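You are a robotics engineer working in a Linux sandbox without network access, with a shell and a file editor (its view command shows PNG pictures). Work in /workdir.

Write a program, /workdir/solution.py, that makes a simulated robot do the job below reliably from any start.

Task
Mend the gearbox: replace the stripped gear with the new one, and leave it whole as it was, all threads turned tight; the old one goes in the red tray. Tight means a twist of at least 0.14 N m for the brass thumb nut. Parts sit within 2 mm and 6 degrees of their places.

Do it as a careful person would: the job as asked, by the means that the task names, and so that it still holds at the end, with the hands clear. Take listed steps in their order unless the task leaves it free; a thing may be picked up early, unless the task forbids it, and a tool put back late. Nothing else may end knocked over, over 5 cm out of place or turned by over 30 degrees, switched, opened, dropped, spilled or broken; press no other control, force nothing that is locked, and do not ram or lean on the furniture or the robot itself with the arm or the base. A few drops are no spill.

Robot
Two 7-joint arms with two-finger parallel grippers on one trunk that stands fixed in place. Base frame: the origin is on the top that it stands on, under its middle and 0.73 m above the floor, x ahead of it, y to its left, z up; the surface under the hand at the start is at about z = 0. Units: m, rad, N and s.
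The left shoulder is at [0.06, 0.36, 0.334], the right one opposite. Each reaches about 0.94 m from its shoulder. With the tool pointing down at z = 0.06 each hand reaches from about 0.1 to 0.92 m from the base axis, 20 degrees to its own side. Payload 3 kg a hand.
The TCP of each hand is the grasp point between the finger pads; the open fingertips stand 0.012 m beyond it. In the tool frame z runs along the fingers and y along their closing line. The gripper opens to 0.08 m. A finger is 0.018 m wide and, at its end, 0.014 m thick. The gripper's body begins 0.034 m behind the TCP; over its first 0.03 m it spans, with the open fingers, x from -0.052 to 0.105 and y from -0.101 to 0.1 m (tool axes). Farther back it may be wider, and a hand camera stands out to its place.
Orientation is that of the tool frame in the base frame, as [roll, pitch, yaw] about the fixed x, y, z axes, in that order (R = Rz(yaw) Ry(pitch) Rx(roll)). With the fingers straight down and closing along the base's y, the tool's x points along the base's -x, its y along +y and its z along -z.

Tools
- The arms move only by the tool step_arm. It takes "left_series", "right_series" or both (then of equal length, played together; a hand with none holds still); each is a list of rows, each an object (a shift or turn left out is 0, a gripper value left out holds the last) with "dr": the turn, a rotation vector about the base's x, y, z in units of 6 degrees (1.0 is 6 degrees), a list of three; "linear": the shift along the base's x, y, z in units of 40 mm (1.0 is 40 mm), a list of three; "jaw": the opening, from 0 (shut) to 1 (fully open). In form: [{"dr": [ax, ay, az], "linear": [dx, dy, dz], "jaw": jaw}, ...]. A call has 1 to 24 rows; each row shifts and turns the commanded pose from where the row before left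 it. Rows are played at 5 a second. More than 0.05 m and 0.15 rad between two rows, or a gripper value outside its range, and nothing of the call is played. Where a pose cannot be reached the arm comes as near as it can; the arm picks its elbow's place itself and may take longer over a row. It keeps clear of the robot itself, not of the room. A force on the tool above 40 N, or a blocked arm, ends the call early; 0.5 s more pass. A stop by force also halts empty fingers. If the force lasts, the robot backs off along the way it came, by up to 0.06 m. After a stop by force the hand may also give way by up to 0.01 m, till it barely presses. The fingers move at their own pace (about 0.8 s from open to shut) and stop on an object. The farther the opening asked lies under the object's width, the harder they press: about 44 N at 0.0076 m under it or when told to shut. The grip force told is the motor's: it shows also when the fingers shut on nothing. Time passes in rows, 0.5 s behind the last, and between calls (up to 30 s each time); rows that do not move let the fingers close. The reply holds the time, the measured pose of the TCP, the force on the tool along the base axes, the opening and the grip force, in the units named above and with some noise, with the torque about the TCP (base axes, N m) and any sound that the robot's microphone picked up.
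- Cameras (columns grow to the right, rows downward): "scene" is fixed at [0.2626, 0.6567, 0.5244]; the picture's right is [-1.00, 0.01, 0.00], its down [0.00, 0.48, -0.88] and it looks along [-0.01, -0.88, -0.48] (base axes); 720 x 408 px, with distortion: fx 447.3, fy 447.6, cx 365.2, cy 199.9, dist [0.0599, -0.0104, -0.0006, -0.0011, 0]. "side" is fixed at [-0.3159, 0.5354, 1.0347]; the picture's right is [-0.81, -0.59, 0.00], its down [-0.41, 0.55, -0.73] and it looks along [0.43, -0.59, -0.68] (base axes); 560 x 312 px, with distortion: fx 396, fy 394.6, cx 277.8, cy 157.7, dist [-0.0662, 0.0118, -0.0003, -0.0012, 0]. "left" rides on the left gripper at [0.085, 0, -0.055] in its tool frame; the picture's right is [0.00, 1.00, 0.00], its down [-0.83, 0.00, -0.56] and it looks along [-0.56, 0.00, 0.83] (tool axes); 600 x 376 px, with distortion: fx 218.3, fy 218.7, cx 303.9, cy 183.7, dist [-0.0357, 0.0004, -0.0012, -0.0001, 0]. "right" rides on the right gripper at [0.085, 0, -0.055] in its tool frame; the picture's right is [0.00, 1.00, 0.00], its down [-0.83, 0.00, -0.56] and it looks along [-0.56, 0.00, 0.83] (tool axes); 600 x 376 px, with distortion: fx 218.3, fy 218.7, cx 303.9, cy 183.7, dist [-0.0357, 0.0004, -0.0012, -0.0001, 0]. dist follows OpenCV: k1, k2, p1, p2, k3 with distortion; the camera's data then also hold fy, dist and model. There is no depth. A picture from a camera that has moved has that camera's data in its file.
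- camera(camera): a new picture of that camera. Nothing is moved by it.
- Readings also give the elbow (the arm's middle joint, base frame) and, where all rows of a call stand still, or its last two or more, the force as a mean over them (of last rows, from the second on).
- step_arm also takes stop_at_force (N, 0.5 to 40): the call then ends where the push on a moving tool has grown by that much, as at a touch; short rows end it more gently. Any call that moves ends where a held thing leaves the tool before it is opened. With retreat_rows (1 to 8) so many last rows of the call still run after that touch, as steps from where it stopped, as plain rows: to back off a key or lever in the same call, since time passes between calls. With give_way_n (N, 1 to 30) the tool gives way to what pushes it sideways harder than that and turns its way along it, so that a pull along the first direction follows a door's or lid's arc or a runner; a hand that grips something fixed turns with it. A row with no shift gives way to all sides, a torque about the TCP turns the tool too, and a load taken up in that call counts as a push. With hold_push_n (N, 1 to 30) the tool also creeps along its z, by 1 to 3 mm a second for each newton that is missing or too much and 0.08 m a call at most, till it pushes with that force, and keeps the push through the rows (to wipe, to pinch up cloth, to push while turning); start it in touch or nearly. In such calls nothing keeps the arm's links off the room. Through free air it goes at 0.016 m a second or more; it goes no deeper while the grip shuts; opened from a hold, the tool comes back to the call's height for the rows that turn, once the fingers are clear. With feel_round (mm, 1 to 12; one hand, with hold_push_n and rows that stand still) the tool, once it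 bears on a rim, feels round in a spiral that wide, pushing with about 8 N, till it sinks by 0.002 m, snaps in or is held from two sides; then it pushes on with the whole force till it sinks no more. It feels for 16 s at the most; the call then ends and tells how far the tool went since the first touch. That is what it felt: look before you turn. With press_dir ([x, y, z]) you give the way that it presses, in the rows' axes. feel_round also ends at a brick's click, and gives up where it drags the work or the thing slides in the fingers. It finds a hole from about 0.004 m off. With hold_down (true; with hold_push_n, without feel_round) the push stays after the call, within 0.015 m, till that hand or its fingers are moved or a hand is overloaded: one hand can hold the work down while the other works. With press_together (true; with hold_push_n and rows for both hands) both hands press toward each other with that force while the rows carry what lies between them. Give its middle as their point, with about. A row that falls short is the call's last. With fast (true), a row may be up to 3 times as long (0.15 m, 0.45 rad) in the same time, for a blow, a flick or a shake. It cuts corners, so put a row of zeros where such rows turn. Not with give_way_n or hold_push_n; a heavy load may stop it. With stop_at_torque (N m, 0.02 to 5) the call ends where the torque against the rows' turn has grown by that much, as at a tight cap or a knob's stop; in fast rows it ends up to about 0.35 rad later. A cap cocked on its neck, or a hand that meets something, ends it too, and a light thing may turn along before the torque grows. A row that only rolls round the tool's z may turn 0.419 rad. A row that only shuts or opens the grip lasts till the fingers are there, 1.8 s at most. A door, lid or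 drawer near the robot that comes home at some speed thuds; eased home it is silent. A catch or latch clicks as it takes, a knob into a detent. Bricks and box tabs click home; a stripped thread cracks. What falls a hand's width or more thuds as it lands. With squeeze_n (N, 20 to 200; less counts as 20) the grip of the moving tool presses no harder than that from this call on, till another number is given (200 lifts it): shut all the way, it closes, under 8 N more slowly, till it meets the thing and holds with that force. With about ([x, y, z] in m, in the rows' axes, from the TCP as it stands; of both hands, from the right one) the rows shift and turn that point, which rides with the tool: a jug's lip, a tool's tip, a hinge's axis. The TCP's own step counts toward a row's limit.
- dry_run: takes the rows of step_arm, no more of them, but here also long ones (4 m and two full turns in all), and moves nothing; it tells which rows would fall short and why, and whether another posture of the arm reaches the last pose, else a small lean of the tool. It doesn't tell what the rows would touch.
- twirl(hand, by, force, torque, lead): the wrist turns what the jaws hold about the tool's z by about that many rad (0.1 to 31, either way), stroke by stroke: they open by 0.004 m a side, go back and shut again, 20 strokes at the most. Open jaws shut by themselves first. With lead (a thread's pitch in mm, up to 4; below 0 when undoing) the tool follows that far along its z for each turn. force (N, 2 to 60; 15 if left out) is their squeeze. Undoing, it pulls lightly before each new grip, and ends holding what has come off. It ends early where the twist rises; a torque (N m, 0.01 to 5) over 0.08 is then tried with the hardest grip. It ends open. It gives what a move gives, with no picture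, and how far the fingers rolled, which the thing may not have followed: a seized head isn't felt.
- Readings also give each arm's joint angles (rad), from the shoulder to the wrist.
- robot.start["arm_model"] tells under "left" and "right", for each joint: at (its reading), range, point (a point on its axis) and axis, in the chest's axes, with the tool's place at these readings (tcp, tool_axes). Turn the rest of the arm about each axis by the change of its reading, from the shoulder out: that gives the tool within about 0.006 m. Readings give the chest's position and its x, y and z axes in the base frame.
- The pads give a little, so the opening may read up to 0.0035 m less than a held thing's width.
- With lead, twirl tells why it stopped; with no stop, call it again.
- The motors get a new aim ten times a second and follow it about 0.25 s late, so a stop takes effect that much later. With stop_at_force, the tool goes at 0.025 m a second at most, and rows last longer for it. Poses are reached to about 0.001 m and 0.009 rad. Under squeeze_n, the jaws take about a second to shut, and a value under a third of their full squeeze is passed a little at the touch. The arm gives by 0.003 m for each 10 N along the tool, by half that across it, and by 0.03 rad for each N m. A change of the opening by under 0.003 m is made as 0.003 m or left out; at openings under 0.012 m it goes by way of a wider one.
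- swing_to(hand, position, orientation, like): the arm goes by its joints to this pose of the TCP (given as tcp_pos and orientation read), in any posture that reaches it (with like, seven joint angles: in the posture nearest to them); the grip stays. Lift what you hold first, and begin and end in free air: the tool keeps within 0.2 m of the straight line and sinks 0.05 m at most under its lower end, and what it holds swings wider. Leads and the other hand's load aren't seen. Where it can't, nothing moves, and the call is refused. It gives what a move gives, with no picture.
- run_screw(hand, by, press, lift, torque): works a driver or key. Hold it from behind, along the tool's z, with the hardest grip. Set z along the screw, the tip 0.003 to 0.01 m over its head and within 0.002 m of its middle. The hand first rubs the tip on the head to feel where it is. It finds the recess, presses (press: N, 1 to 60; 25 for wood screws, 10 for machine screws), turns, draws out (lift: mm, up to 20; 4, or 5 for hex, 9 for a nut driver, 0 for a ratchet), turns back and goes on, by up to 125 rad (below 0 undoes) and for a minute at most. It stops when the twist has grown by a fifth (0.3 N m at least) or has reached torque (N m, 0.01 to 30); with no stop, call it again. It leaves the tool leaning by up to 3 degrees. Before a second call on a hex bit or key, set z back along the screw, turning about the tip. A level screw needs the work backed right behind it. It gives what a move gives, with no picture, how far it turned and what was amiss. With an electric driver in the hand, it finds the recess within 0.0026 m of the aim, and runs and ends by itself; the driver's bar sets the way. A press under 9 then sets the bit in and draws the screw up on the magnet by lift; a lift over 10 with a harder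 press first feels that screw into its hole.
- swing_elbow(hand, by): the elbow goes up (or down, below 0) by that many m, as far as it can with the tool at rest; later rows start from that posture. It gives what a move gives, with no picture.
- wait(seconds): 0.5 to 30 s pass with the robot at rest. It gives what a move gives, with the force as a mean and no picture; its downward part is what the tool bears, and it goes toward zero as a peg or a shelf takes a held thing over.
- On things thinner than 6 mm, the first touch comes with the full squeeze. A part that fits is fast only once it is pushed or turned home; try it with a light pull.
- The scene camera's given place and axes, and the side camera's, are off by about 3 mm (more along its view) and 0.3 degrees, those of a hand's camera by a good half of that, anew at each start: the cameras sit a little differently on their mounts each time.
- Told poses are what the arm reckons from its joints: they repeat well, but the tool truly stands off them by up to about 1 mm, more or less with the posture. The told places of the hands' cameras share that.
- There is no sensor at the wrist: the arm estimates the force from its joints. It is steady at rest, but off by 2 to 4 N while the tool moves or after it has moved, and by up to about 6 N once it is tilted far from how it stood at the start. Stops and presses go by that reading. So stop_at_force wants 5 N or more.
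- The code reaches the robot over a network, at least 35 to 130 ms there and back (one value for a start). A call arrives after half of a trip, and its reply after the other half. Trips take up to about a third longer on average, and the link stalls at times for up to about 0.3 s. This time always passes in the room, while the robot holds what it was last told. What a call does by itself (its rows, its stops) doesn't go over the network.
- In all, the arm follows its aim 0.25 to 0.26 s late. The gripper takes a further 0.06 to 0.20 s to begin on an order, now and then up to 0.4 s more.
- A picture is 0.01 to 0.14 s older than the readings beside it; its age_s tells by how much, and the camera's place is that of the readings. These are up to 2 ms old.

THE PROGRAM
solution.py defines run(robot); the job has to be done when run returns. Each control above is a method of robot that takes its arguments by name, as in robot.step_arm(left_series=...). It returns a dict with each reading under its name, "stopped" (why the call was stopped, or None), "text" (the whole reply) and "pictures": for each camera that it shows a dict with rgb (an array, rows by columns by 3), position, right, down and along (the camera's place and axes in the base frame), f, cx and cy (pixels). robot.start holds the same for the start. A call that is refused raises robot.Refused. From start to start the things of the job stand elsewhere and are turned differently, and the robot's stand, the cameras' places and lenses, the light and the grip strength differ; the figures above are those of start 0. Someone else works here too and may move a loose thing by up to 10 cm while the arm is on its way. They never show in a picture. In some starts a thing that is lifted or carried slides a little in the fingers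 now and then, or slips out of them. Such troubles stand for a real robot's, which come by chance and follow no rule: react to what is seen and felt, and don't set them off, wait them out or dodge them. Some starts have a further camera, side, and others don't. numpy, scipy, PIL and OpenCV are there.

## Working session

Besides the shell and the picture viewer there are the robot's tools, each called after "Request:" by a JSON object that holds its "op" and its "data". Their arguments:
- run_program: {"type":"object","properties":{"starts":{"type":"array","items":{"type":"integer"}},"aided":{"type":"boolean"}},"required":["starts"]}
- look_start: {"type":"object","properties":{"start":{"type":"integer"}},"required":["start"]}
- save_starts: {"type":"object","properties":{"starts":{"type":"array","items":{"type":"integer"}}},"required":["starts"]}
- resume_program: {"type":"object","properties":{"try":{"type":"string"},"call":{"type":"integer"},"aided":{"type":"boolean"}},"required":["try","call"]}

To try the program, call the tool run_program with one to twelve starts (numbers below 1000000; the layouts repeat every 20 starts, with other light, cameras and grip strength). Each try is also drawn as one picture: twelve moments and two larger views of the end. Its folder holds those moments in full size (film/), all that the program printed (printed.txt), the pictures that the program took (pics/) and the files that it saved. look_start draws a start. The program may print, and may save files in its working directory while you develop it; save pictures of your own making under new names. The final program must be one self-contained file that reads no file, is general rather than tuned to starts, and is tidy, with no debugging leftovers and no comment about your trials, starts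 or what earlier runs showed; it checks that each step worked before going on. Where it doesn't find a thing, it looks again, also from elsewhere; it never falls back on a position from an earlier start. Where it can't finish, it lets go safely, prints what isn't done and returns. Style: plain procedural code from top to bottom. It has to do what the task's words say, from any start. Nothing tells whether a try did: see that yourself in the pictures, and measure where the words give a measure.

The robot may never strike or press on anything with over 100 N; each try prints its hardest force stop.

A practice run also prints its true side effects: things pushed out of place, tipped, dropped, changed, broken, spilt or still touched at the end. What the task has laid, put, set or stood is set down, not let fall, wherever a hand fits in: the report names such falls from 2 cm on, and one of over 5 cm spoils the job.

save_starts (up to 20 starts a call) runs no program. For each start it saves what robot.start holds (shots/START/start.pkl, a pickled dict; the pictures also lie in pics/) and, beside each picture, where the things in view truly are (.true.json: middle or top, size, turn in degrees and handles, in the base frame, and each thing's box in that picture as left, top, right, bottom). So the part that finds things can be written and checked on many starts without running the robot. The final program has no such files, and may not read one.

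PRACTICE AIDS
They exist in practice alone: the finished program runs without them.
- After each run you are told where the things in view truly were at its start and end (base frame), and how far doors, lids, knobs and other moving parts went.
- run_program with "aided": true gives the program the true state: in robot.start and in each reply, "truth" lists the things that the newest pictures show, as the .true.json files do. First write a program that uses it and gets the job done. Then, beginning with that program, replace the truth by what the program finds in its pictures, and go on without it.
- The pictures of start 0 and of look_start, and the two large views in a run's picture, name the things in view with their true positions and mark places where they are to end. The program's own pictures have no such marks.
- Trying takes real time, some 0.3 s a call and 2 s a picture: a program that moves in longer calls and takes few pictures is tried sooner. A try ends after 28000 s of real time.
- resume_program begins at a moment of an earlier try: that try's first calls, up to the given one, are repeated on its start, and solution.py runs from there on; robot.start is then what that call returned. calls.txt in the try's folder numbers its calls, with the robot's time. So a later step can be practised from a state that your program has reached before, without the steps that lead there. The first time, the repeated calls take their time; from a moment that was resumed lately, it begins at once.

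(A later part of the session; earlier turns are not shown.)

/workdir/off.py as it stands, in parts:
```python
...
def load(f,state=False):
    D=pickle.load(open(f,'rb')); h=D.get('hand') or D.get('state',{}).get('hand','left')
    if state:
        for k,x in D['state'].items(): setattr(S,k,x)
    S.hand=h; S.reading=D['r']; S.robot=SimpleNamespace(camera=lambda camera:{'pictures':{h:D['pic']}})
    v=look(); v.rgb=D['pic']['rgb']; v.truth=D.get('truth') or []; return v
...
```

```bash
cd /workdir && cat src/c_motion.py
```

```text
# ---------------------------------------------------------------- moving

SHOULDER = {"left": np.array([0.06, 0.36]), "right": np.array([0.06, -0.36])}
WRIST_RANGE = 2.6       # how far the hand may be turned from the middle of the wrist's range
SKYLINE = 0.135         # whatever is carried stays above this


def measured():
    rotation = Rotation.from_euler("xyz", S.reading[S.hand + "_orientation"]).as_matrix()
    return frame(S.reading[S.hand + "_tcp_pos"], rotation)


def opening():
    return S.reading[S.hand + "_gripper_width"]


def twist():
    return S.reading[S.hand + "_moment"][2]


def middle_yaw(at, hand=None):
    """The yaw of the hand that puts the wrist in the middle of its range."""
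    dx, dy = np.asarray(at)[:2] - SHOULDER[hand or S.hand]
    return np.arctan2(dy, dx) - np.pi / 4


def yaw_of(T, hand=None):
    middle = middle_yaw(T[:3, 3], hand)
    return middle + wrap(heading(T[:3, :3] @ DOWN) - middle)


def row(shift=(0, 0, 0), rotation=(0, 0, 0)):
    return {"linear": [float(v / 0.04) for v in shift],
            "dr": [float(v / np.radians(6)) for v in rotation]}


def jaw_row(width):
    return {**row(), "jaw": float(width / 0.08)}


def rows_between(A, B, step=0.045, swing=0.14, hand=None):
    """Rows from one tool pose to another, turning the way that the wrist allows."""
    yaws = np.array([yaw_of(A, hand), yaw_of(B, hand)])
    tilts = np.array([Rotation.from_matrix(turn(-yaw * UP) @ T[:3, :3] @ DOWN).as_rotvec()
                      for yaw, T in zip(yaws, (A, B))])
    shift, tilting = B[:3, 3] - A[:3, 3], np.linalg.norm(tilts[1] - tilts[0])
    if np.linalg.norm(shift) < 0.0015 and np.abs(tilts).max() < 1e-4:
        swing = max(swing, 0.415)
    count = int(max(np.linalg.norm(shift) / step, (abs(yaws[1] - yaws[0]) + tilting) / swing)) + 1
    rotations = [turn((1 - s, s) @ yaws * UP) @ turn((1 - s, s) @ tilts)
                 for s in np.linspace(0, 1, count + 1)]
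    return [row(shift / count, Rotation.from_matrix(b @ a.T).as_rotvec())
            for a, b in zip(rotations, rotations[1:])]


def play(rows, **options):
    """Plays rows with the working hand. Returns whether they were stopped."""
    for first in range(0, len(rows), 24):
        series = rows[first:first + 24]
        S.reading = S.robot.step_arm(**{S.hand + "_series": series}, **options)
        for each in series:
            step = np.r_[np.multiply(each["linear"], 0.04), np.multiply(each["dr"], np.radians(6))]
            S.aim[S.hand] = nudged(S.aim[S.hand], step)
        if S.reading["stopped"]:
            S.aim[S.hand] = measured()
        if S.held and opening() < PARTS[S.held].width - 0.005:
            name, S.held = S.held, None
            raise Setback(f"the {name} slipped out of the fingers")
        if S.reading["stopped"]:
            return True
    return False


def shift(by, **options):
    return play([row(by)], **options)


def glide(goal, step=0.045, **options):
    return play(rows_between(S.aim[S.hand], goal, step), **options)


def set_jaws(width, **options):
    play([jaw_row(width)], **options)


def hand_points(width):
    """Points on the outside of the hand, in the tool's frame: fingers, body, camera and wrist."""
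    half = width / 2
    blocks = [(0.010, -0.010, half, half + 0.015, 0.0125), (0.011, -0.011, half, half + 0.020, -0.008),
              (0.012, -0.012, half, half + 0.032, -0.020), (0.036, -0.036, 0, 0.103, -0.030),
              (0.036, -0.036, 0, 0.103, -0.100), (0.107, -0.054, 0, 0.032, -0.031),
              (0.107, -0.054, 0, 0.045, -0.090), (0.065, -0.065, 0, 0.065, -0.140)]
    return np.array([(x, side * y, z) for x0, x1, y0, y1, z in blocks for side in (1, -1)
                     for x in np.linspace(x0, x1, int(abs(x1 - x0) / 0.012) + 2)
                     for y in np.linspace(y0, y1, int((y1 - y0) / 0.012) + 2)])


def waypoints(start, goal):
    """The way from one pose to another, over everything that stands on the table."""
    points = hand_points(0.04)
    if S.held:
        points = np.vstack([points, apply(S.grip, PARTS[S.held].corners)])
    safe = SKYLINE - min((points @ T[2, :3]).min() for T in (start, goal))
    return [start, raised(start, max(0, safe - start[2, 3])), raised(goal, max(0, safe - goal[2, 3])), goal]


def travel(goal):
    """Takes the hand through free air to a pose."""
    for _ in range(3):
        way = waypoints(S.aim[S.hand], goal)
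        if np.linalg.norm(way[0][:2, 3] - goal[:2, 3]) < 0.004 and abs(way[0][2, 3] - goal[2, 3]) < 0.004:
            way = [way[0], goal] if np.allclose(way[0][:3, :3], goal[:3, :3], atol=0.05) else way
        legs = [rows_between(A, B) for A, B in zip(way, way[1:]) if not np.allclose(A, B, atol=1e-5)]
        play([each for leg in legs for each in [row()] + leg][1:])
        if np.allclose(measured()[:3, 3], goal[:3, 3], atol=0.003) and np.allclose(measured(), goal, atol=0.03):
            return
        S.aim[S.hand] = measured()
    raise Setback("the hand did not get where it was sent")


def in_reach(goal, hand):
    """Whether a hand could travel to a pose and its arm follow."""
    way = waypoints(S.aim[hand], goal)
    rows = [each for A, B in zip(way, way[1:]) for each in rows_between(A, B, 0.2, 0.6, hand)]
    try:
        return "fall short" not in S.robot.dry_run(**{hand + "_series": rows[:24]})["text"]
    except S.robot.Refused:
        return False


def settle(goal):
    """Works off what friction leaves of a move."""
    for _ in range(4):
        miss = goal[:3, 3] - measured()[:3, 3]
        if np.linalg.norm(miss[:2]) < 0.0005 and abs(miss[2]) < 0.0008:
            break
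        shift(0.6 * miss)


def rest():
    """Takes the working hand up and out of the way."""
    travel(raised(S.aim[S.hand], max(0, 0.40 - S.aim[S.hand][2, 3])))
    travel(tool_at([0.33, SHOULDER[S.hand][1], 0.62], 0))


def use(hand):
    """Makes this hand the working one."""
    if hand != S.hand:
        rest()
        S.hand = hand


# ---------------------------------------------------------------- finding room

def height_map(but=None, reserved=()):
    """How high things stand on each cell of the map."""
    heights = np.zeros(MAP.shape[:2], np.float32)
    bodies = [apply(T, body.corners) for shape, T in [*surroundings(but), *reserved] for body in shape]
    if S.tray is not None:
        bodies += [apply(S.tray, bulk(oblong(*wall), 9, 32).corners) for wall in
                   ((-61, -56, -51, 51), (56, 61, -51, 51), (-61, 61, -51, -46), (-61, 61, 46, 51))]
    for corners in sorted(bodies, key=lambda corners: corners[:, 2].max()):
        cells = np.round((corners[:, :2] - MAP[0, 0]) / CELL).astype(np.int32)
        cv2.fillConvexPoly(heights, cv2.convexHull(cells[:, ::-1].copy()), float(corners[:, 2].max()))
    return heights


def on_map(values, points):
    cells = np.round((points[..., :2] - MAP[0, 0]) / CELL).astype(int)
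    return values[np.clip(cells[..., 0], 0, len(values) - 1), np.clip(cells[..., 1], 0, values.shape[1] - 1)]


def roominess(heights, poses, width, ground):
    """For each tool pose: 0 where the hand would touch something, 1 if it is tight, up to 3 if free."""
    points = np.einsum("nij,pj->npi", poses[:, :3, :3], hand_points(width)) + poses[:, None, :3, 3]
    room = 0
    for margin in (0.003, 0.008, 0.016):
        disc = cv2.getStructuringElement(cv2.MORPH_ELLIPSE, (2 * round(margin / CELL) + 1,) * 2)
        floor = np.maximum(on_map(cv2.dilate(heights, disc), points), ground)
        leaflet = np.minimum((points[..., 0] + margin - S.back) / 0.73, 0.27)
        room = room + (points[..., 2] > np.maximum(floor, leaflet) + 0.001).all(1)
    return room


def first_in_reach(options, costs, hands):
    """The cheapest of the tool poses that its hand can reach."""
    failed = []
    for k in np.argsort(costs, kind="stable"):
        if costs[k] == np.inf or len(failed) == 60:
            break
        if any(hand == hands[k] and np.allclose(T[:3, 3], options[k][:3, 3], atol=0.02)
               and np.allclose(T, options[k], atol=0.2) for hand, T in failed):
            continue
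        if in_reach(options[k], hands[k]):
            return k
        failed.append((hands[k], options[k]))
    raise Setback("there is no way to reach the place")
```

```bash
cd /workdir && cat src/d_job.py
```

```text
# ---------------------------------------------------------------- looking for things

WORK_YAW = -np.pi / 3       # of the hand over the spindle, in the gearbox's frame
SURVEYS = ((0.36, -0.10), (0.36, -0.22), (0.36, 0.08), (0.28, -0.10))


def survey(x, y):
    """Two pictures of the table from high above."""
    views = []
    for dx, dy in ((0.0, 0.06), (0.0, -0.04)):
        travel(tool_at([x + dx, y + dy, 0.30], 0, 0.45))
        views.append(look())
    return views


def find_gearbox():
    """Searches the table for the gearbox. Returns the pictures that show it."""
    for x, y in SURVEYS:
        views = survey(x, y)
        fits = [locate(views, gearbox(), T, [0.01, 0.01, 0, 0, 0, 0.1], in_hand(views[0]),
                       reaches=(8, 6, 4, 3, 2))
                for score, T in find_pattern(views, BLUE, 0.016, plate_pattern)[:4] if score > 0.1]
        for T, quality in sorted(fits, key=lambda fit: -fit[1]):
            if quality > 0.4:
                S.box = T
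                return views
    raise Setback("the gearbox was not found")


def calibrate(views):
    """Looks at the gearbox from all sides, which also tells how the camera sits on the hand."""
    at = S.box[:3, 3] + 0.148 * UP
    for offset in (2.2, 0.7, -0.8, -2.3):
        travel(tool_at(at, middle_yaw(at) + offset))
        views.append(look())
    T, quality = locate(views, gearbox(), S.box, [0.005, 0.005, 0.0005, 0, 0, 0.03],
                        reaches=(8, 6, 4, 3, 2, 2, 2), calibrate=True)
    if quality < 0.45:
        S.mount[S.hand] = np.zeros(6)
        find_gearbox()
        raise Setback("the gearbox is not where it was seen")
    S.box = T
    S.calibrated.add(S.hand)


def check_gearbox():
    """Measures the gearbox anew from where the hand is. Returns the picture."""
    view = look()
    T, quality = locate([view], gearbox(), S.box, [0.003, 0.003, 0, 0, 0, 0.03], in_hand(view))
    if quality < 0.4:
        find_gearbox()
        raise Setback("the gearbox is not where it was seen")
    S.box = T
    return view


def find_tray():
    for x, y in ((0.36, S.box[1, 3] + 0.2), *SURVEYS):
        score, T = find_pattern(survey(x, y), RED, 0.022, tray_pattern)[0]
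        if score > 0.45:
            S.tray = T
            return
    raise Setback("the red tray was not found")


def settled(name, T):
    """A pose that was seen, made upright and put on the table or the board if it is nearly so."""
    if tilt_of(T) > 0.2:
        return T
    T = frame(T[:3, 3], turn(heading(T[:3, :3]) * UP))
    for level in (S.box[2, 3], S.box[2, 3] + BOARD):
        if abs(T[2, 3] - level) < 0.0045:
            return raised(T, level - T[2, 3])
    return T


def search(name, views=()):
    """Searches the table for a loose part, from one place after the other."""
    S.loose.pop(name, None)
    for place in [None] * bool(views) + list(SURVEYS):
        views = survey(*place) if place else views
        for centre in blobs(views, name):
            T, merit = recognise(views, name, centre)
            if merit > 1.0:
                S.loose[name] = settled(name, T)
                return
    raise Setback(f"the {name} was not found")


def still_there(name, view, depth=0.0005):
    """Measures a loose part anew. Returns whether it is where it was last seen."""
    T, quality = locate_part([view], name, S.loose[name], [0.003, 0.003, depth, 0, 0, 0.05 * (name == "lid")])
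    if quality < 0.4 or coverage([view], name, T) < 0.25:
        return False
    S.loose[name] = T
    return True


def check_seated(name):
    """Looks whether a part that has just been let go sits in its place."""
    seat = seat_of(name)
    T, quality = locate_part([look()], name, seat, [0.0004, 0.0004, 0.003, 0.01, 0.01, 0])
    if quality < 0.35 or np.linalg.norm(T[:3, 3] - seat[:3, 3]) > 0.0018:
        raise Setback(f"the {name} does not sit in its place")


# ---------------------------------------------------------------- taking and setting down

def gape(name):
    return PARTS[name].width + 0.016


def close_on(name, T):
    """Shuts the jaws on the part that stands at T."""
    set_jaws(0, squeeze_n=200)
    if abs(opening() - PARTS[name].width) > 0.0025:
        set_jaws(gape(name))
        raise Setback(f"the jaws did not get hold of the {name}")
    S.grip = np.linalg.inv(measured()) @ T
    S.grip[1, 3] = 0


def now_holding(name):
    S.held = name
    S.loose.pop(name, None)
    if name in S.fitted:
        S.fitted.remove(name)


def let_go():
    """Opens the jaws round what they hold, without a push, and rises from it."""
    name, S.held = S.held, None
    glide(measured())
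    set_jaws(gape(name))
    glide(raised(S.aim[S.hand], 0.035), 0.02)


def come_down(goal, name):
    """Lowers the open jaws round a part."""
    set_jaws(gape(name))
    travel(raised(goal, 0.035))
    if glide(goal, 0.005, stop_at_force=12):
        glide(raised(S.aim[S.hand], 0.03), 0.01)
        raise Setback(f"the hand met something on its way to the {name}")
    settle(goal)


def choose_grasp(name, hand):
    """The hand and the tool pose with which to take a loose part, best straight from above."""
    part, T = PARTS[name], S.loose[name]
    at = apply(T, part.grip * UP)
    options, costs, hands = [], [], []
    for each in SHOULDER:
        middle = middle_yaw(at, each)
        for yaw in middle + np.linspace(-WRIST_RANGE, WRIST_RANGE, 27):
            off = abs(yaw - middle)
            if name in ("lid", "knob"):
                off = abs(wrap(yaw - heading(T[:3, :3]) - WORK_YAW))
            for lean in (0, -0.3, 0.3, 0.55, 0.8):
                options.append(tool_at(at - 0.006 * abs(lean) * UP, yaw, lean))
                costs.append(3 * (lean != 0) + abs(lean) + 3.5 * (each != hand) + 0.3 * off)
                hands.append(each)
    room = roominess(height_map(name), np.array(options), gape(name), min(T[2, 3], BOARD))
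    k = first_in_reach(options, np.where(room > 0, costs - 0.6 * room, np.inf), hands)
    return hands[k], options[k]


def pick(name, hand):
    """Takes a loose part, if it can with the hand asked for."""
    if name not in S.loose:
        search(name)
    hand, goal = choose_grasp(name, hand)
    use(hand)
    if hand not in S.calibrated:
        calibrate([])
    grasp = np.linalg.inv(S.loose[name]) @ goal
    set_jaws(gape(name))
    travel(raised(goal, 0.06))
    if not still_there(name, look()):
        del S.loose[name]
        raise Setback(f"the {name} is not where it was seen")
    come_down(S.loose[name] @ grasp, name)
    if not still_there(name, look(), depth=0.0003):
        del S.loose[name]
        glide(raised(S.aim[S.hand], 0.04), 0.01)
        raise Setback(f"the {name} is not between the jaws")
    close_on(name, S.loose[name])
    now_holding(name)
    glide(raised(S.aim[S.hand], 0.02), 0.01)


def free_spots(name, heights):
    """Places on the board beside the gearbox where a part could stand, and what each is worth."""
    local = np.array([(x, y, BOARD) for x in np.arange(-0.065, 0.09, 0.015)
                      for y in np.arange(-0.315, -0.09, 0.015)])
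    spots = apply(S.box, local)
    footprint = PARTS[name].corners @ S.box[:3, :3].T
    gaps = distance_transform_edt(heights == 0) * CELL
    gap = on_map(gaps, spots[:, None] + footprint).min(1)
    reach = local[:, None] + PARTS[name].corners
    on_board = within(reach[..., :2], -100, 120, -330, 0).all(1)
    cramped = np.maximum(0, 0.23 - np.linalg.norm(spots[:, :2] - SHOULDER["right"], axis=1))
    costs = 60 * np.maximum(0, 0.04 - gap) + 40 * cramped + 5 * np.linalg.norm(local, axis=1)
    usable = on_board & (gap > 0.018)
    return spots[usable], costs[usable]


def spot_options(name, grip, reserved):
    """Tool poses that would stand a part, held in this way, on the board, and their costs."""
    heights = height_map(reserved=reserved)
    spots, spot_costs = free_spots(name, heights)
    lean = np.arctan2(grip[0, 2], -grip[2, 2])
    options, costs = [], []
    for spot, cost in zip(spots, spot_costs):
        middle = middle_yaw(spot)
        for yaw in middle + np.linspace(-WRIST_RANGE, WRIST_RANGE, 19):
            T = tool_at([0, 0, 0], yaw, lean)
            options.append(frame(spot - (T @ grip)[:3, 3], T[:3, :3]))
            costs.append(cost + 0.15 * abs(yaw - middle))
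    if not options:
        raise Setback(f"there is no room to set the {name} down")
    options = np.array(options)
    gaps = distance_transform_edt(heights == 0) * CELL
    footprints = np.einsum("nij,pj->npi", (options @ grip)[:, :3, :3], PARTS[name].corners[::3])
    gap = on_map(gaps, footprints + (options @ grip)[:, None, :3, 3]).min(1)
    room = roominess(heights, options, gape(name), BOARD) * (gap > 0.018)
    return options, np.where(room > 0, costs - 0.5 * room + 60 * np.maximum(0, 0.035 - gap), np.inf)


def choose_spot():
    """The tool pose at which the held part would stand free on the board, leaving room for the lid."""
    reserved = []
    if "lid" in S.fitted:
        grip = np.linalg.inv(tool_at(PARTS["lid"].grip * UP, WORK_YAW))
        options, costs = spot_options("lid", grip, [])
        reserved = [(LID, options[costs.argmin()] @ grip)]
    options, costs = spot_options(S.held, S.grip, reserved)
    return options[first_in_reach(options, costs, [S.hand] * len(options))]


def touch_down(goal):
    """Lowers the held part until it stands. Returns how far above the goal that was."""
    for _ in range(3):
        stopped = glide(raised(goal, -0.014), 0.003, stop_at_force=6)
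        height = measured()[2, 3] - goal[2, 3]
        if not stopped or height < 0.002:
            break
    return height


def set_down():
    """Stands the held part on a free spot of the board."""
    name = S.held
    for _ in range(3):
        goal = choose_spot()
        travel(raised(goal, 0.07))
        view = look()
        gone = [other for other, T in S.loose.items()
                if np.linalg.norm(T[:2, 3] - goal[:2, 3]) < 0.13 and shows(view, other)
                and not still_there(other, view)]
        for other in gone:
            search(other)
        if gone:
            continue
        travel(raised(goal, 0.02))
        touch_down(goal)
        T = measured() @ S.grip
        let_go()
        S.loose[name] = settled(name, T)
        if not still_there(name, look()):
            del S.loose[name]
            raise Setback(f"the {name} did not stay where it was set down")
        return
    raise Setback(f"no spot for the {name} stayed free")


def shows(view, name):
    """Whether most of a loose part should show in a view."""
    pieces = [(PARTS[name].shape, S.loose[name])]
    points, _ = outline(view, pieces, surroundings(name) + in_hand(view))
    return len(points) > 50 and in_picture(view, project(view, apply(S.loose[name], PARTS[name].corners))).all()


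# ---------------------------------------------------------------- the gearbox's parts

STROKE = np.radians(300)    # a whole number of the nut's flutes, so that the jaws land on the same flats
PITCH = 0.001
THREAD = 0.006              # how far a nut runs down its stud


def work_pose(name):
    """The tool pose that grips a part in its seat."""
    at = apply(seat_of(name), PARTS[name].grip * UP)
    if "nut" in name:
        return tool_at(at, middle_yaw(at) + STROKE / 2 - 0.1)
    return tool_at(at, heading(S.box[:3, :3]) + WORK_YAW)


def roll_rows(angle, rise, swing=0.415):
    count = int(abs(angle) / swing) + 1
    return [row(rise / count * UP, angle / count * UP)] * count


def swing_jaws(name, goal):
    """Opens the jaws round a nut and brings them to the start of a stroke."""
    play([jaw_row(0.031)] + rows_between(S.aim[S.hand], frame(S.aim[S.hand][:3, 3], goal[:3, :3])))
    if np.linalg.norm(measured()[:3, 3] - goal[:3, 3]) > 0.001:
        settle(goal)


def unscrew(name):
    """Turns a nut until it can be lifted, and ends holding it."""
    end = work_pose(name)
    start = frame(end[:3, 3], turn(-STROKE * UP) @ end[:3, :3])
    rise = STROKE / (2 * np.pi) * PITCH
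    come_down(start, name)
    for stroke in range(14):
        height = min(stroke * rise, THREAD)
        close_on(name, raised(seat_of(name), height))
        play(roll_rows(STROKE, rise))
        if height + rise > 0.8 * THREAD:
            before = measured()[2, 3]
            shift(0.003 * UP)
            if measured()[2, 3] > before + 0.0018:
                S.grip = np.linalg.inv(raised(measured(), before - measured()[2, 3])) @ raised(seat_of(name), THREAD)
                S.grip[:2, 3] = 0
                return
            shift(-0.003 * UP)
        swing_jaws(name, raised(start, min(height + rise, THREAD)))
    raise Setback(f"the {name} does not come off")


def take_off(name, hand):
    """Takes a part off the gearbox, and ends holding it."""
    use(hand)
    if hand not in S.calibrated:
        calibrate([])
    goal = work_pose(name)
    if "nut" in name:
        goal = frame(goal[:3, 3], turn(-STROKE * UP) @ goal[:3, :3])
    travel(raised(goal, 0.05))
    check_gearbox()
    if "nut" in name:
        unscrew(name)
    else:
        come_down(work_pose(name), name)
        close_on(name, seat_of(name))
    now_holding(name)
    if name == "knob":
        for _ in range(9):
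            before = measured()[2, 3]
            shift(0.0015 * UP)
            if "heard" in S.reading["text"] or measured()[2, 3] > before + 0.003:
                break
    clear = S.aim[S.hand][2, 3] + PARTS[name].entry + 0.006
    if glide(raised(S.aim[S.hand], clear - S.aim[S.hand][2, 3]), 0.004):
        raise Setback(f"the {name} is stuck")


def held_squarely(view):
    """Looks at the held part. Returns whether it sits as it was taken, straight under the hand."""
    name = S.held
    expected = view.tool @ S.grip
    T, quality = locate_part([view], name, expected, [0.002, 0.0005, 0.0003, 0, 0.05, 0.03 * (name == "lid")],
                             axes=view.tool[:3, :3])
    grip = np.linalg.inv(view.tool) @ T
    moved = np.linalg.norm(apply(grip, PARTS[name].middle) - apply(S.grip, PARTS[name].middle))
    if quality < 0.35 or moved > 0.0015 or tilt_of(grip @ frame(rotation=DOWN)) > 0.08:
        S.grip = grip if quality > 0.35 else S.grip
        return False
    if name == "lid":
        S.grip = frame(S.grip[:3, 3], grip[:3, :3])
    return True


def hold(name, hand):
    """Gets a part into a hand, from wherever it is."""
    for _ in range(4):
        if S.held:
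            if S.held == name and S.hand == hand and held_squarely(look()):
                return
            set_down()
        if name in S.fitted:
            take_off(name, hand)
        else:
            pick(name, hand)
    raise Setback(f"the {name} could not be taken squarely")


def sink(goal, entry):
    """Lowers the held part over its pin until it is stopped. Returns how far above the goal that is."""
    glide(raised(goal, entry + 0.008), 0.01)
    while measured()[2, 3] > goal[2, 3] + entry + 0.0025:
        miss = goal[:2, 3] - measured()[:2, 3]
        shift([*(0.6 * miss * (np.abs(miss) > 0.00025)), -0.001])
        if S.aim[S.hand][2, 3] < goal[2, 3] + entry - 0.002:
            break
    while True:
        height = measured()[2, 3] - goal[2, 3]
        lag = measured()[2, 3] - S.aim[S.hand][2, 3]
        if lag > (0.002 if height < 0.002 else 0.004) or height < -0.005:
            return height
        step = 0.004 if 0.005 < height < entry - 0.005 and lag < 0.0015 else 0.0015
        if shift(-step * UP):
            return height


def seated_pose(name):
    """The tool pose that puts the held part in its seat."""
    goal = seat_of(name) @ np.linalg.inv(S.grip)
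    if name == "lid" or name == "knob" and abs(yaw_of(goal) - middle_yaw(goal[:3, 3])) < WRIST_RANGE:
        return goal
    rotation = work_pose(name)[:3, :3]
    return frame(seat_of(name)[:3, 3] - rotation @ S.grip[:3, 3], rotation)


def thread_on(name):
    """Brings the held part down its pin: to its seat, or a nut to the start of its thread."""
    stop = THREAD if "nut" in name else 0
    entry = PARTS[name].entry - stop
    travel(raised(seated_pose(name), stop + entry + 0.012))
    if not held_squarely(check_gearbox()):
        set_down()
        raise Setback(f"the {name} slid in the fingers")
    goal = raised(seated_pose(name), stop)
    for x, y, yaw in ((0, 0, 0), (1.5, 0, 0), (-1.5, 0, 0), (0, 1.5, 0.015), (0, -1.5, -0.015)):
        tried = nudged(goal, np.array([x * MM, y * MM, 0, 0, 0, yaw * (name == "lid")]), goal[:3, :3])
        if sink(tried, entry) < (0.0018 if stop else 0.003):
            return
    glide(raised(goal, entry + 0.012), 0.005)
    set_down()
    raise Setback(f"the {name} does not go on its pin")


def press_knob():
    """Pushes the knob home in small steps, until it snaps."""
    for _ in range(9):
        if "heard" in S.reading["text"] or S.reading[S.hand + "_contact_force"][2] > 34:
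            break
        shift(-0.0012 * UP)


def run_down(name):
    """Turns a nut down its thread until the twist rises."""
    start, fall = work_pose(name), STROKE / (2 * np.pi) * PITCH
    for stroke in range(14):
        if stroke < 6:
            play([jaw_row(0)] + roll_rows(-STROKE, -fall), squeeze_n=20)
        else:
            set_jaws(0, squeeze_n=30)
            if play(roll_rows(-STROKE, -fall, 0.22), stop_at_torque=0.15):
                return
        swing_jaws(name, raised(start, max(0, THREAD - (stroke + 1) * fall)))
    raise Setback(f"the {name} does not run down")


def tighten(name):
    """Turns a nut that has run down, with the full grip, until the wrist feels that it is tight."""
    start = work_pose(name)
    for _ in range(4):
        swing_jaws(name, frame(start[:3, 3], turn(-STROKE / 2 * UP) @ start[:3, :3]))
        shift_yaw = [row(rotation=-0.05 * UP)]
        play(shift_yaw)
        slack = twist()
        set_jaws(0, squeeze_n=200)
        for _ in range(18):
            play(shift_yaw)
            if twist() - slack > 0.3:
                break
        loaded = twist()
        set_jaws(0.031)
        if loaded - max(slack, twist()) > 0.24:
            return
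    raise Setback(f"the {name} does not get tight")


def lay_aside(name):
    if name not in S.loose:
        if S.held != name:
            (take_off if name in S.fitted else pick)(name, "left")
        set_down()


def discard(name):
    """Stands a part in the red tray."""
    hold(name, "right")
    find_tray()
    at = apply(S.tray, (0.013 + PARTS[name].grip) * UP)
    options = np.array([tool_at(at, yaw) for yaw in middle_yaw(at) + np.linspace(-2, 2, 21)])
    room = roominess(height_map(), options, gape(name), BOARD)
    costs = np.where(room > 0, np.abs(np.linspace(-1, 1, 21)) - room, np.inf)
    goal = options[first_in_reach(options, costs, [S.hand] * len(options))]
    travel(raised(goal, 0.10))
    score, T = find_pattern([look()], RED, 0.022, tray_pattern)[0]
    if np.linalg.norm(T[:2, 3] - S.tray[:2, 3]) > 0.025:
        raise Setback("the red tray is not where it was seen")
    travel(raised(goal, 0.025))
    touch_down(goal)
    T = measured() @ S.grip
    let_go()
    S.loose[name] = frame([*T[:2, 3], 0.013])
    if not still_there(name, look(), depth=0.002):
        del S.loose[name]
        raise Setback(f"the {name} is not in the tray")


def put_on(name):
    """Puts a part in its place on the gearbox."""
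    hold(name, "left")
    thread_on(name)
    if name == "knob":
        press_knob()
    if "nut" in name:
        S.held = None
        run_down(name)
        tighten(name)
        glide(raised(S.aim[S.hand], 0.035), 0.02)
    else:
        let_go()
    check_seated(name)
    S.fitted.append(name)


def get_bearings(_):
    """Finds the gearbox and the new gear."""
    views = find_gearbox()
    S.back = S.box[0, 3] + 0.118
    calibrate(list(views))
    search("new gear", views)


# ---------------------------------------------------------------- the job

STEPS = (
    (get_bearings, None, "find the gearbox and the new gear"),
    (lay_aside, "knob", "pull the knob off"),
    (lay_aside, "first nut", "undo the first nut"),
    (lay_aside, "second nut", "undo the second nut"),
    (lay_aside, "lid", "lift the lid off"),
    (discard, "old gear", "put the old gear in the red tray"),
    (put_on, "new gear", "put the new gear in"),
    (put_on, "lid", "put the lid on"),
    (put_on, "first nut", "tighten the first nut"),
    (put_on, "second nut", "tighten the second nut"),
    (put_on, "knob", "press the knob on"),
)


def persist(step, name):
    """Tries a step until it works out. Returns whether it did."""
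    for _ in range(5):
        try:
            step(name)
            return True
        except (Setback, S.robot.Refused) as reason:
            print(f"Setback: {reason}.")
    return False


def withdraw(_):
    """Sets down whatever is still held, and takes the hand away."""
    if S.held:
        set_down()
    rest()


def run(robot):
    S.robot, S.reading = robot, robot.start
    S.aim, S.mount, S.calibrated = {}, {}, set()
    S.box = S.tray = S.held = S.grip = None
    S.fitted, S.loose = ["old gear", "lid", "first nut", "second nut", "knob"], {}
    for S.hand in ("left", "right"):
        S.aim[S.hand], S.mount[S.hand] = measured(), np.zeros(6)
    use("left")
    for number, (step, name, _) in enumerate(STEPS):
        if not persist(step, name):
            print("Not done: " + "; ".join(words for _, _, words in STEPS[number:]) + ".")
            break
    else:
        print("The gearbox is mended, and the old gear is in the red tray.")
    persist(withdraw, None)
```

```bash
cd /workdir && cat src/z_debug.py; cat off.py; cat /tmp/t.py
```

```text
# ================================================================ practice-only logging
import pickle as _pk, time as _tm, traceback as _tb
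_D = SimpleNamespace(depth=0, n=0, truth=[])
def _f(x):
    if isinstance(x, np.ndarray) and x.shape == (4, 4):
        R = x[:3, :3] if x[2, 2] > -0.3 else x[:3, :3] @ DOWN
        return '<%.1f %.1f %.1f y%.3f t%.3f%s>' % (*(x[:3, 3] * 1e3), heading(R), np.arccos(np.clip(R[2, 2], -1, 1)), '' if x[2, 2] > -0.3 else 'v')
    if isinstance(x, (float, np.floating)): return '%.4g' % x
    if isinstance(x, (tuple, list)): return '(' + ' '.join(_f(a) for a in x[:6]) + ')'
    if isinstance(x, np.ndarray): return str(np.round(x * 1e3, 1).tolist()) if x.size < 8 else '[]'
    if isinstance(x, SimpleNamespace): return '#%s' % getattr(x, 'n', '')
    return str(x)[:40]
def _log(*a): print('%6.1f' % S.reading['time_s'], '.' * _D.depth, *a, flush=True)
def _wrap(name, enter=True, nargs=3):
    g = globals()
    if name not in g: return
    f = g[name]
    def w(*a, **k):
        if enter: _log(name, *[_f(x) for x in a[:nargs]])
        _D.depth += 1; t = _tm.process_time()
        try: r = f(*a, **k)
        finally: _D.depth -= 1
        t = _tm.process_time() - t
        if r is not None or not enter: _log(name, *([] if enter else [_f(x) for x in a[:nargs]]), '->', _f(r), 'cpu %.1f' % t if t > 1 else '')
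        return r
    g[name] = w
_look = look
def look():
    real = S.robot.camera; got = {}
    class R:
        def camera(self, **k): got['r'] = real(**k); return got['r']
    robot, S.robot = S.robot, R()
    try: v = _look()
    finally: S.robot = robot
    _D.n += 1; v.n = _D.n; T = got['r'].get('truth') or []; _D.truth = T
    st = {k: getattr(S, k, None) for k in ('hand', 'box', 'tray', 'held', 'grip', 'fitted', 'loose', 'mount', 'back')}
    _pk.dump(dict(pic=got['r']['pictures'][S.hand], r={k: x for k, x in S.reading.items() if k not in ('pictures', 'truth')}, truth=T, state=st), open('v%03d.pkl' % _D.n, 'wb'))
    short = lambda t: '%s%s y%s t%s' % (t['name'].split()[-1] if 'strip' not in t['name'] else 'old', [round(c * 1e3) for c in t['centre']], t.get('yaw'), t.get('tilt'))
    near = [short(t) for t in T if 'centre' in t and any(k in t['name'] for k in ('gear', 'nut', 'knob')) and 'leaf' not in t['name'] and np.linalg.norm(np.array(t['centre']) - v.tool[:3, 3]) < 0.075]
    _log('look', v.n, _f(v.tool), 'w %.1f' % (opening() * 1e3), 'held %s %s' % (S.held, _f(v.tool @ S.grip)) if S.held else '', *near)
    return v
_locate = locate
def locate(views, pieces, T, spread, *a, **k):
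    r = _locate(views, pieces, T, spread, *a, **k)
    if not getattr(_D, 'quiet', 0): _log('  fit', _f(T), '->', _f(r), _f(S.mount[S.hand]) if k.get('calibrate') else '')
    return r
_recognise = recognise
def recognise(*a):
    _D.quiet = 1
    try: r = _recognise(*a)
    finally: _D.quiet = 0
    _log('  recognise', a[1], _f(a[2]), '->', _f(r)); return r
_play = play
def play(rows, **k):
    try: return _play(rows, **k)
    finally:
        r = S.reading; x = [l[:90] for l in r['text'].split('\n') if not l.startswith(('left', 'right', 'chest', 'time_s', 'stops so far'))]
        if x or _D.verbose: _log('    play', len(rows), _f(measured()), 'lag %.1f' % (1e3 * (measured()[2, 3] - S.aim[S.hand][2, 3])), 'F', r[S.hand + '_contact_force'], 'M', twist(), 'w %.1f' % (opening() * 1e3), r[S.hand + '_finger_force'], *x)
_D.verbose = 0
def _loud(name):
    g = globals()
    if name not in g: return
    f = g[name]
    def w(*a, **k):
        _D.verbose += 1
        try: return f(*a, **k)
        finally: _D.verbose -= 1
    g[name] = w
for _n in 'sink press_knob tighten run_down take_off touch_down'.split(): _loud(_n)
for _n in 'find_gearbox calibrate find_tray search inspect take_off pick set_down unscrew thread_on sink press_knob run_down tighten touch_down rest check_seated'.split(): _wrap(_n)
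for _n in 'choose_grasp choose_spot blobs held_squarely still_there in_reach'.split(): _wrap(_n, False)
_persist = persist
def persist(step, name):
    _log('=====', step.__name__, name); return _persist(step, name)
_run = run
def run(robot):
    try: _run(robot)
    except Exception:
        _tb.print_exc(); raise
    finally: print('\n'.join([' ' * 150] * 12))
"""offline helpers: exec the clean sources, load saved views"""
import pickle,glob,sys,time
exec(''.join(open(f'/workdir/src/{f}.py').read() for f in ('a_shapes','b_sight','c_motion','d_job')))
np.set_printoptions(suppress=True,precision=2,linewidth=160)
S.mount={'left':np.zeros(6),'right':np.zeros(6)}; S.box=S.tray=S.held=S.grip=None; S.loose={}; S.fitted=["old gear","lid","first nut","second nut","knob"]; S.hand='left'; S.back=0.371; S.calibrated=set()
def load(f,state=False):
    D=pickle.load(open(f,'rb')); h=D.get('hand') or D.get('state',{}).get('hand','left')
    if state:
        for k,x in D['state'].items(): setattr(S,k,x)
    S.hand=h; S.reading=D['r']; S.robot=SimpleNamespace(camera=lambda camera:{'pictures':{h:D['pic']}})
    v=look(); v.rgb=D['pic']['rgb']; v.truth=D.get('truth') or []; return v
def F(x):
    return '<%.1f %.1f %.1f y%.3f t%.3f>' % (*(x[:3,3]*1e3),heading(x[:3,:3]),tilt_of(x))
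def draw(v,pieces,at=None,half=55,sc=5,blockers=()):
    im=cv2.resize((255*(v.rgb[...,::-1]/255.)**0.7).astype(np.uint8),None,fx=sc,fy=sc,interpolation=cv2.INTER_CUBIC)
    if pieces:
        for q in project(v,outline(v,pieces,blockers)[0]): cv2.circle(im,tuple(np.round((q+0.5)*sc-0.5).astype(int)),1,(0,0,255),-1)
    if at is not None:
        c=np.clip(project(v,np.array(at)),half,np.array([600,376])-half); a=((c-half)*sc).astype(int); im=im[a[1]:a[1]+2*half*sc,a[0]:a[0]+2*half*sc]
    return im[::-1,::-1].copy()
def sheet(ims,cols,f='/tmp/a.png'):
    ims=list(ims)+[0*ims[0]]*(-len(ims)%cols); cv2.imwrite(f,np.vstack([np.hstack(ims[i:i+cols]) for i in range(0,len(ims),cols)]))
exec(open('/workdir/off.py').read())
for d in sorted(glob.glob('runs/0*/over.pkl')):
    S.mount['left']=np.zeros(6); S.loose={}
    v=load(d); t=time.time(); P=find_pattern([v],BLUE,0.016,plate_pattern)[:4]; print(d,[(round(s,2),F(T)) for s,T in P[:3]],'%.1f'%(time.time()-t))
    fits=[locate([v],gearbox(),T,[0.01,0.01,0,0,0,0.1],reaches=(8,6,4,3,2)) for s,T in P]; print('   ',[(F(T),round(q,2)) for T,q in fits],'%.1f'%(time.time()-t))
    S.box=max(fits,key=lambda f:f[1])[0]
    s,T=find_pattern([v],RED,0.022,tray_pattern)[0]; print('   tray',s,F(T))
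    V=[v]+[load(f) for f in sorted(glob.glob(d[:-8]+'c*.pkl'))[:5]]; t=time.time()
    T,q=locate(V,gearbox(),S.box,[0.005,0.005,0.0005,0,0,0.03],reaches=(8,6,4,3,2,2,2),calibrate=True); print('   cal',F(T),q,S.mount['left']*1e3,'%.1f'%(time.time()-t)); S.box=T
    t=time.time(); B=blobs([v,V[1]],'new gear'); print('   blobs',np.array(B)*1e3,'%.1f'%(time.time()-t),[x['centre'] for x in v.truth if x['name']=='gear'])
    for c in B[:2]:
        T,m=recognise([v,V[1]],'new gear',c); print('     ',F(T),m,'%.1f'%(time.time()-t))
```

View /workdir/start0/pics/000_scene.png

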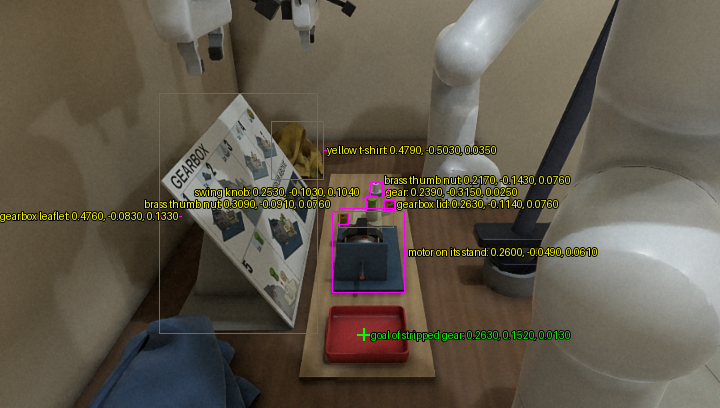

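```bash
cd /workdir && ls runs shots dev; ls runs/015_start13 | head -50; python3 - <<'E'
import json
d=json.load(open('shots/0/pics/000_scene.true.json')) if __import__('os').path.exists('shots/0/pics/000_scene.true.json') else None
print(json.dumps(d)[:3500])
E
```

```text
dev:
e1.py
e10.py
e11.py
e12.py
e13.py
e2.py
e3.py
e4.py
e5.py
e6.py
e7.py
e8.py
e9.py
lib0.py
lib1.py
mod.py
t1.py
t2.py
t3.py
vis0.py

runs:
002_start1
003_start0
004_start0
005_start0
006_start0
007_start0
008_start0
008_start6
008_start9
009_start0
010_start0
011_start0
012_start0
013_start0
014_start0
015_start0
015_start13
015_start7

shots:
0
1
10
11
12
13
14
15
16
17
18
19
2
3
4
5
6
7
8
9
c0.pkl
c0.png
c1.pkl
c1.png
c2.pkl
c2.png
c3.pkl
c3.png
c4.pkl
c4.png
c5.pkl
c5.png
calls.txt
film
film.png
k0.pkl
k0.png
k1.pkl
k1.png
k2.pkl
k2.png
k3.pkl
k3.png
over.pkl
over.png
pics
printed.txt
solution.py
t.pkl
t.png
{"time_s": 0.0, "things": [{"name": "gear", "centre": [0.239, -0.315, 0.025], "size": [0.027, 0.027, 0.032], "yaw": 171.0, "tilt": 0, "foot_top_z": [0.009, 0.041], "box": [370, 182, 382, 197]}, {"name": "gearbox lid", "centre": [0.263, -0.114, 0.076], "size": [0.074, 0.108, 0.021], "yaw": -90.0, "tilt": 0, "foot_top_z": [0.066, 0.087], "box": [339, 208, 393, 227]}, {"name": "brass thumb nut", "centre": [0.309, -0.091, 0.076], "size": [0.022, 0.022, 0.014], "yaw": -90.0, "tilt": 0, "foot_top_z": [0.069, 0.083], "box": [337, 213, 348, 224]}, {"name": "brass thumb nut", "centre": [0.217, -0.143, 0.076], "size": [0.022, 0.022, 0.014], "yaw": -90.0, "tilt": 0, "foot_top_z": [0.069, 0.083], "box": [384, 200, 394, 210]}, {"name": "swing knob", "centre": [0.253, -0.103, 0.104], "size": [0.021, 0.021, 0.025], "yaw": -90.0, "tilt": 0, "foot_top_z": [0.091, 0.116], "box": [366, 196, 377, 211]}, {"name":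 "scrap", "top": [0.263, 0.152, 0.013], "size": [0.094, 0.114], "yaw": -90.0}, {"name": "gearbox leaflet", "centre": [0.476, -0.083, 0.133], "size": [0.42, 0.193, 0.265], "yaw": -90.0, "tilt": 0, "foot_top_z": [0.0, 0.265], "box": [159, 93, 317, 333]}, {"name": "yellow t-shirt", "centre": [0.479, -0.503, 0.035], "corners": [[0.377, -0.439, 0.008], [0.441, -0.588, 0.01], [0.588, -0.57, 0.004], [0.507, -0.403, 0.006]], "top_z": 0.128, "own_corners": [[0.56, -0.507, 0.002], [0.484, -0.526, 0.001], [0.463, -0.405, 0.001], [0.54, -0.576, 0.003]], "lies_open": 0.17, "neck": [0.388, -0.45, 0.002], "box": [271, 121, 323, 179]}, {"name": "motor on its stand", "centre": [0.26, -0.049, 0.061], "size": [0.228, 0.125, 0.103], "yaw": -90.0, "tilt": 0, "foot_top_z": [0.009, 0.112], "box": [332, 211, 404, 292]}]}
```

```bash
cd /workdir && python3 - <<'E'
import json,glob
for s in range(20):
    T={}
    for f in glob.glob(f'shots/{s}/pics/*.true.json'):
        for t in json.load(open(f))['things']: T.setdefault(t['name'],t)
    k=T['swing knob']['centre']; L=T['gearbox leaflet']; g=T.get('gear',{}).get('centre')
    sh=[t for n,t in T.items() if 'shirt' in n or 'shorts' in n]
    print(s,k[:2],'leaf',round(L['centre'][0]-k[0],3),round(L['centre'][1]-k[1],3),L['size'],L['yaw'],'gear',g and (round(g[0]-k[0],3),round(g[1]-k[1],3),g[2]),[ (t['name'].split()[-1],round(min(c[0] for c in t['corners'])-k[0],2),round(min(c[1] for c in t['corners'])-k[1],2),round(max(c[1] for c in t['corners'])-k[1],2)) for t in sh], [n for n in T if n not in ('gear','gearbox lid','brass thumb nut','swing knob','scrap','gearbox leaflet','motor on its stand') and 'shirt' not in n and 'shorts' not in n])
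E
```

```text
0 [0.253, -0.103] leaf 0.223 0.02 [0.42, 0.193, 0.265] -90.0 gear (-0.014, -0.212, 0.025) [('t-shirt', 0.12, -0.48, -0.3)] []
1 [0.253, -0.053] leaf 0.248 -0.016 [0.42, 0.193, 0.265] -97.0 gear (-0.101, -0.171, 0.016) [('t-shirt', 0.12, -0.49, -0.3), ('shorts', 0.13, 0.27, 0.52)] []
2 [0.253, -0.103] leaf 0.268 0.022 [0.42, 0.193, 0.265] -90.0 gear (-0.028, -0.107, 0.025) [('t-shirt', 0.12, -0.48, -0.3), ('shorts', 0.13, 0.27, 0.52)] ['red tray']
3 [0.253, -0.053] leaf 0.265 0.04 [0.42, 0.193, 0.265] -88.0 gear (0.008, -0.143, 0.025) [('shorts', 0.13, 0.27, 0.52), ('t-shirt', 0.12, -0.49, -0.3)] ['red tray', 'repair board']
4 [0.253, -0.053] leaf 0.256 -0.012 [0.42, 0.193, 0.265] -93.0 gear (-0.055, -0.183, 0.025) [('t-shirt', 0.12, -0.49, -0.3), ('shorts', 0.13, 0.27, 0.52)] []
5 [0.253, -0.053] leaf 0.226 -0.067 [0.42, 0.193, 0.265] -89.0 gear (-0.006, -0.237, 0.025) [('shorts', 0.13, 0.27, 0.52), ('t-shirt', 0.12, -0.49, -0.3)] ['red tray', 'repair board']
6 [0.253, 0.047] leaf 0.264 0.036 [0.42, 0.193, 0.265] -93.0 gear (0.045, -0.255, 0.025) [('shorts', 0.13, 0.27, 0.52), ('t-shirt', 0.12, -0.48, -0.3)] ['red tray', 'repair board']
7 [0.253, -0.053] leaf 0.231 -0.037 [0.42, 0.193, 0.265] -89.0 gear (0.07, -0.147, 0.025) [('shorts', 0.13, 0.27, 0.52), ('t-shirt', 0.12, -0.49, -0.3)] ['red tray']
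8 [0.253, -0.053] leaf 0.249 0.027 [0.42, 0.193, 0.265] -93.0 gear (0.058, -0.216, 0.025) [('t-shirt', 0.12, -0.49, -0.3), ('shorts', 0.13, 0.27, 0.52)] []
9 [0.253, -0.053] leaf 0.25 0.005 [0.42, 0.193, 0.265] -96.0 gear (-0.026, -0.22, 0.025) [('shorts', 0.13, 0.27, 0.52), ('t-shirt', 0.12, -0.49, -0.3)] []
10 [0.253, -0.053] leaf 0.241 -0.001 [0.42, 0.193, 0.265] -95.0 gear (0.009, -0.172, 0.025) [('t-shirt', 0.12, -0.49, -0.3), ('shorts', 0.13, 0.27, 0.52)] []
11 [0.253, -0.053] leaf 0.235 -0.016 [0.42, 0.193, 0.265] -90.0 gear (0.071, -0.249, 0.025) [('t-shirt', 0.12, -0.49, -0.3), ('shorts', 0.13, 0.27, 0.52)] []
12 [0.253, 0.047] leaf 0.256 -0.033 [0.42, 0.193, 0.265] -95.0 gear (0.007, -0.254, 0.025) [('shorts', 0.13, 0.27, 0.52), ('t-shirt', 0.12, -0.48, -0.3)] ['repair board', 'red tray']
13 [0.253, -0.053] leaf 0.23 -0.069 [0.42, 0.193, 0.265] -92.0 gear (-0.02, -0.125, 0.025) [('t-shirt', 0.12, -0.49, -0.3), ('shorts', 0.13, 0.27, 0.52)] ['red tray']
14 [0.253, -0.003] leaf 0.249 -0.06 [0.42, 0.193, 0.265] -84.0 gear (-0.06, -0.181, 0.025) [('t-shirt', 0.12, -0.48, -0.3), ('shorts', 0.13, 0.27, 0.52)] ['red tray']
15 [0.253, 0.047] leaf 0.255 -0.042 [0.42, 0.193, 0.265] -93.0 gear (0.079, -0.235, 0.025) [('shorts', 0.13, 0.27, 0.52), ('t-shirt', 0.12, -0.48, -0.3)] ['red tray', 'repair board']
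16 [0.253, -0.053] leaf 0.265 -0.042 [0.42, 0.193, 0.265] -92.0 gear (-0.015, -0.189, 0.025) [('t-shirt', 0.12, -0.49, -0.3), ('shorts', 0.13, 0.27, 0.52)] ['red tray', 'repair board']
17 [0.253, -0.053] leaf 0.257 -0.052 [0.42, 0.193, 0.265] -89.0 gear (0.084, -0.247, 0.025) [('t-shirt', 0.12, -0.49, -0.3), ('shorts', 0.13, 0.27, 0.52)] ['repair board']
18 [0.253, -0.053] leaf 0.243 -0.029 [0.42, 0.193, 0.265] -85.0 gear (0.082, -0.108, 0.025) [('shorts', 0.13, 0.27, 0.52), ('t-shirt', 0.12, -0.49, -0.3)] ['red tray']
19 [0.253, -0.053] leaf 0.263 -0.003 [0.42, 0.193, 0.265] -89.0 gear (-0.013, -0.151, 0.025) [('t-shirt', 0.12, -0.49, -0.3), ('shorts', 0.13, 0.27, 0.52)] ['repair board']
```

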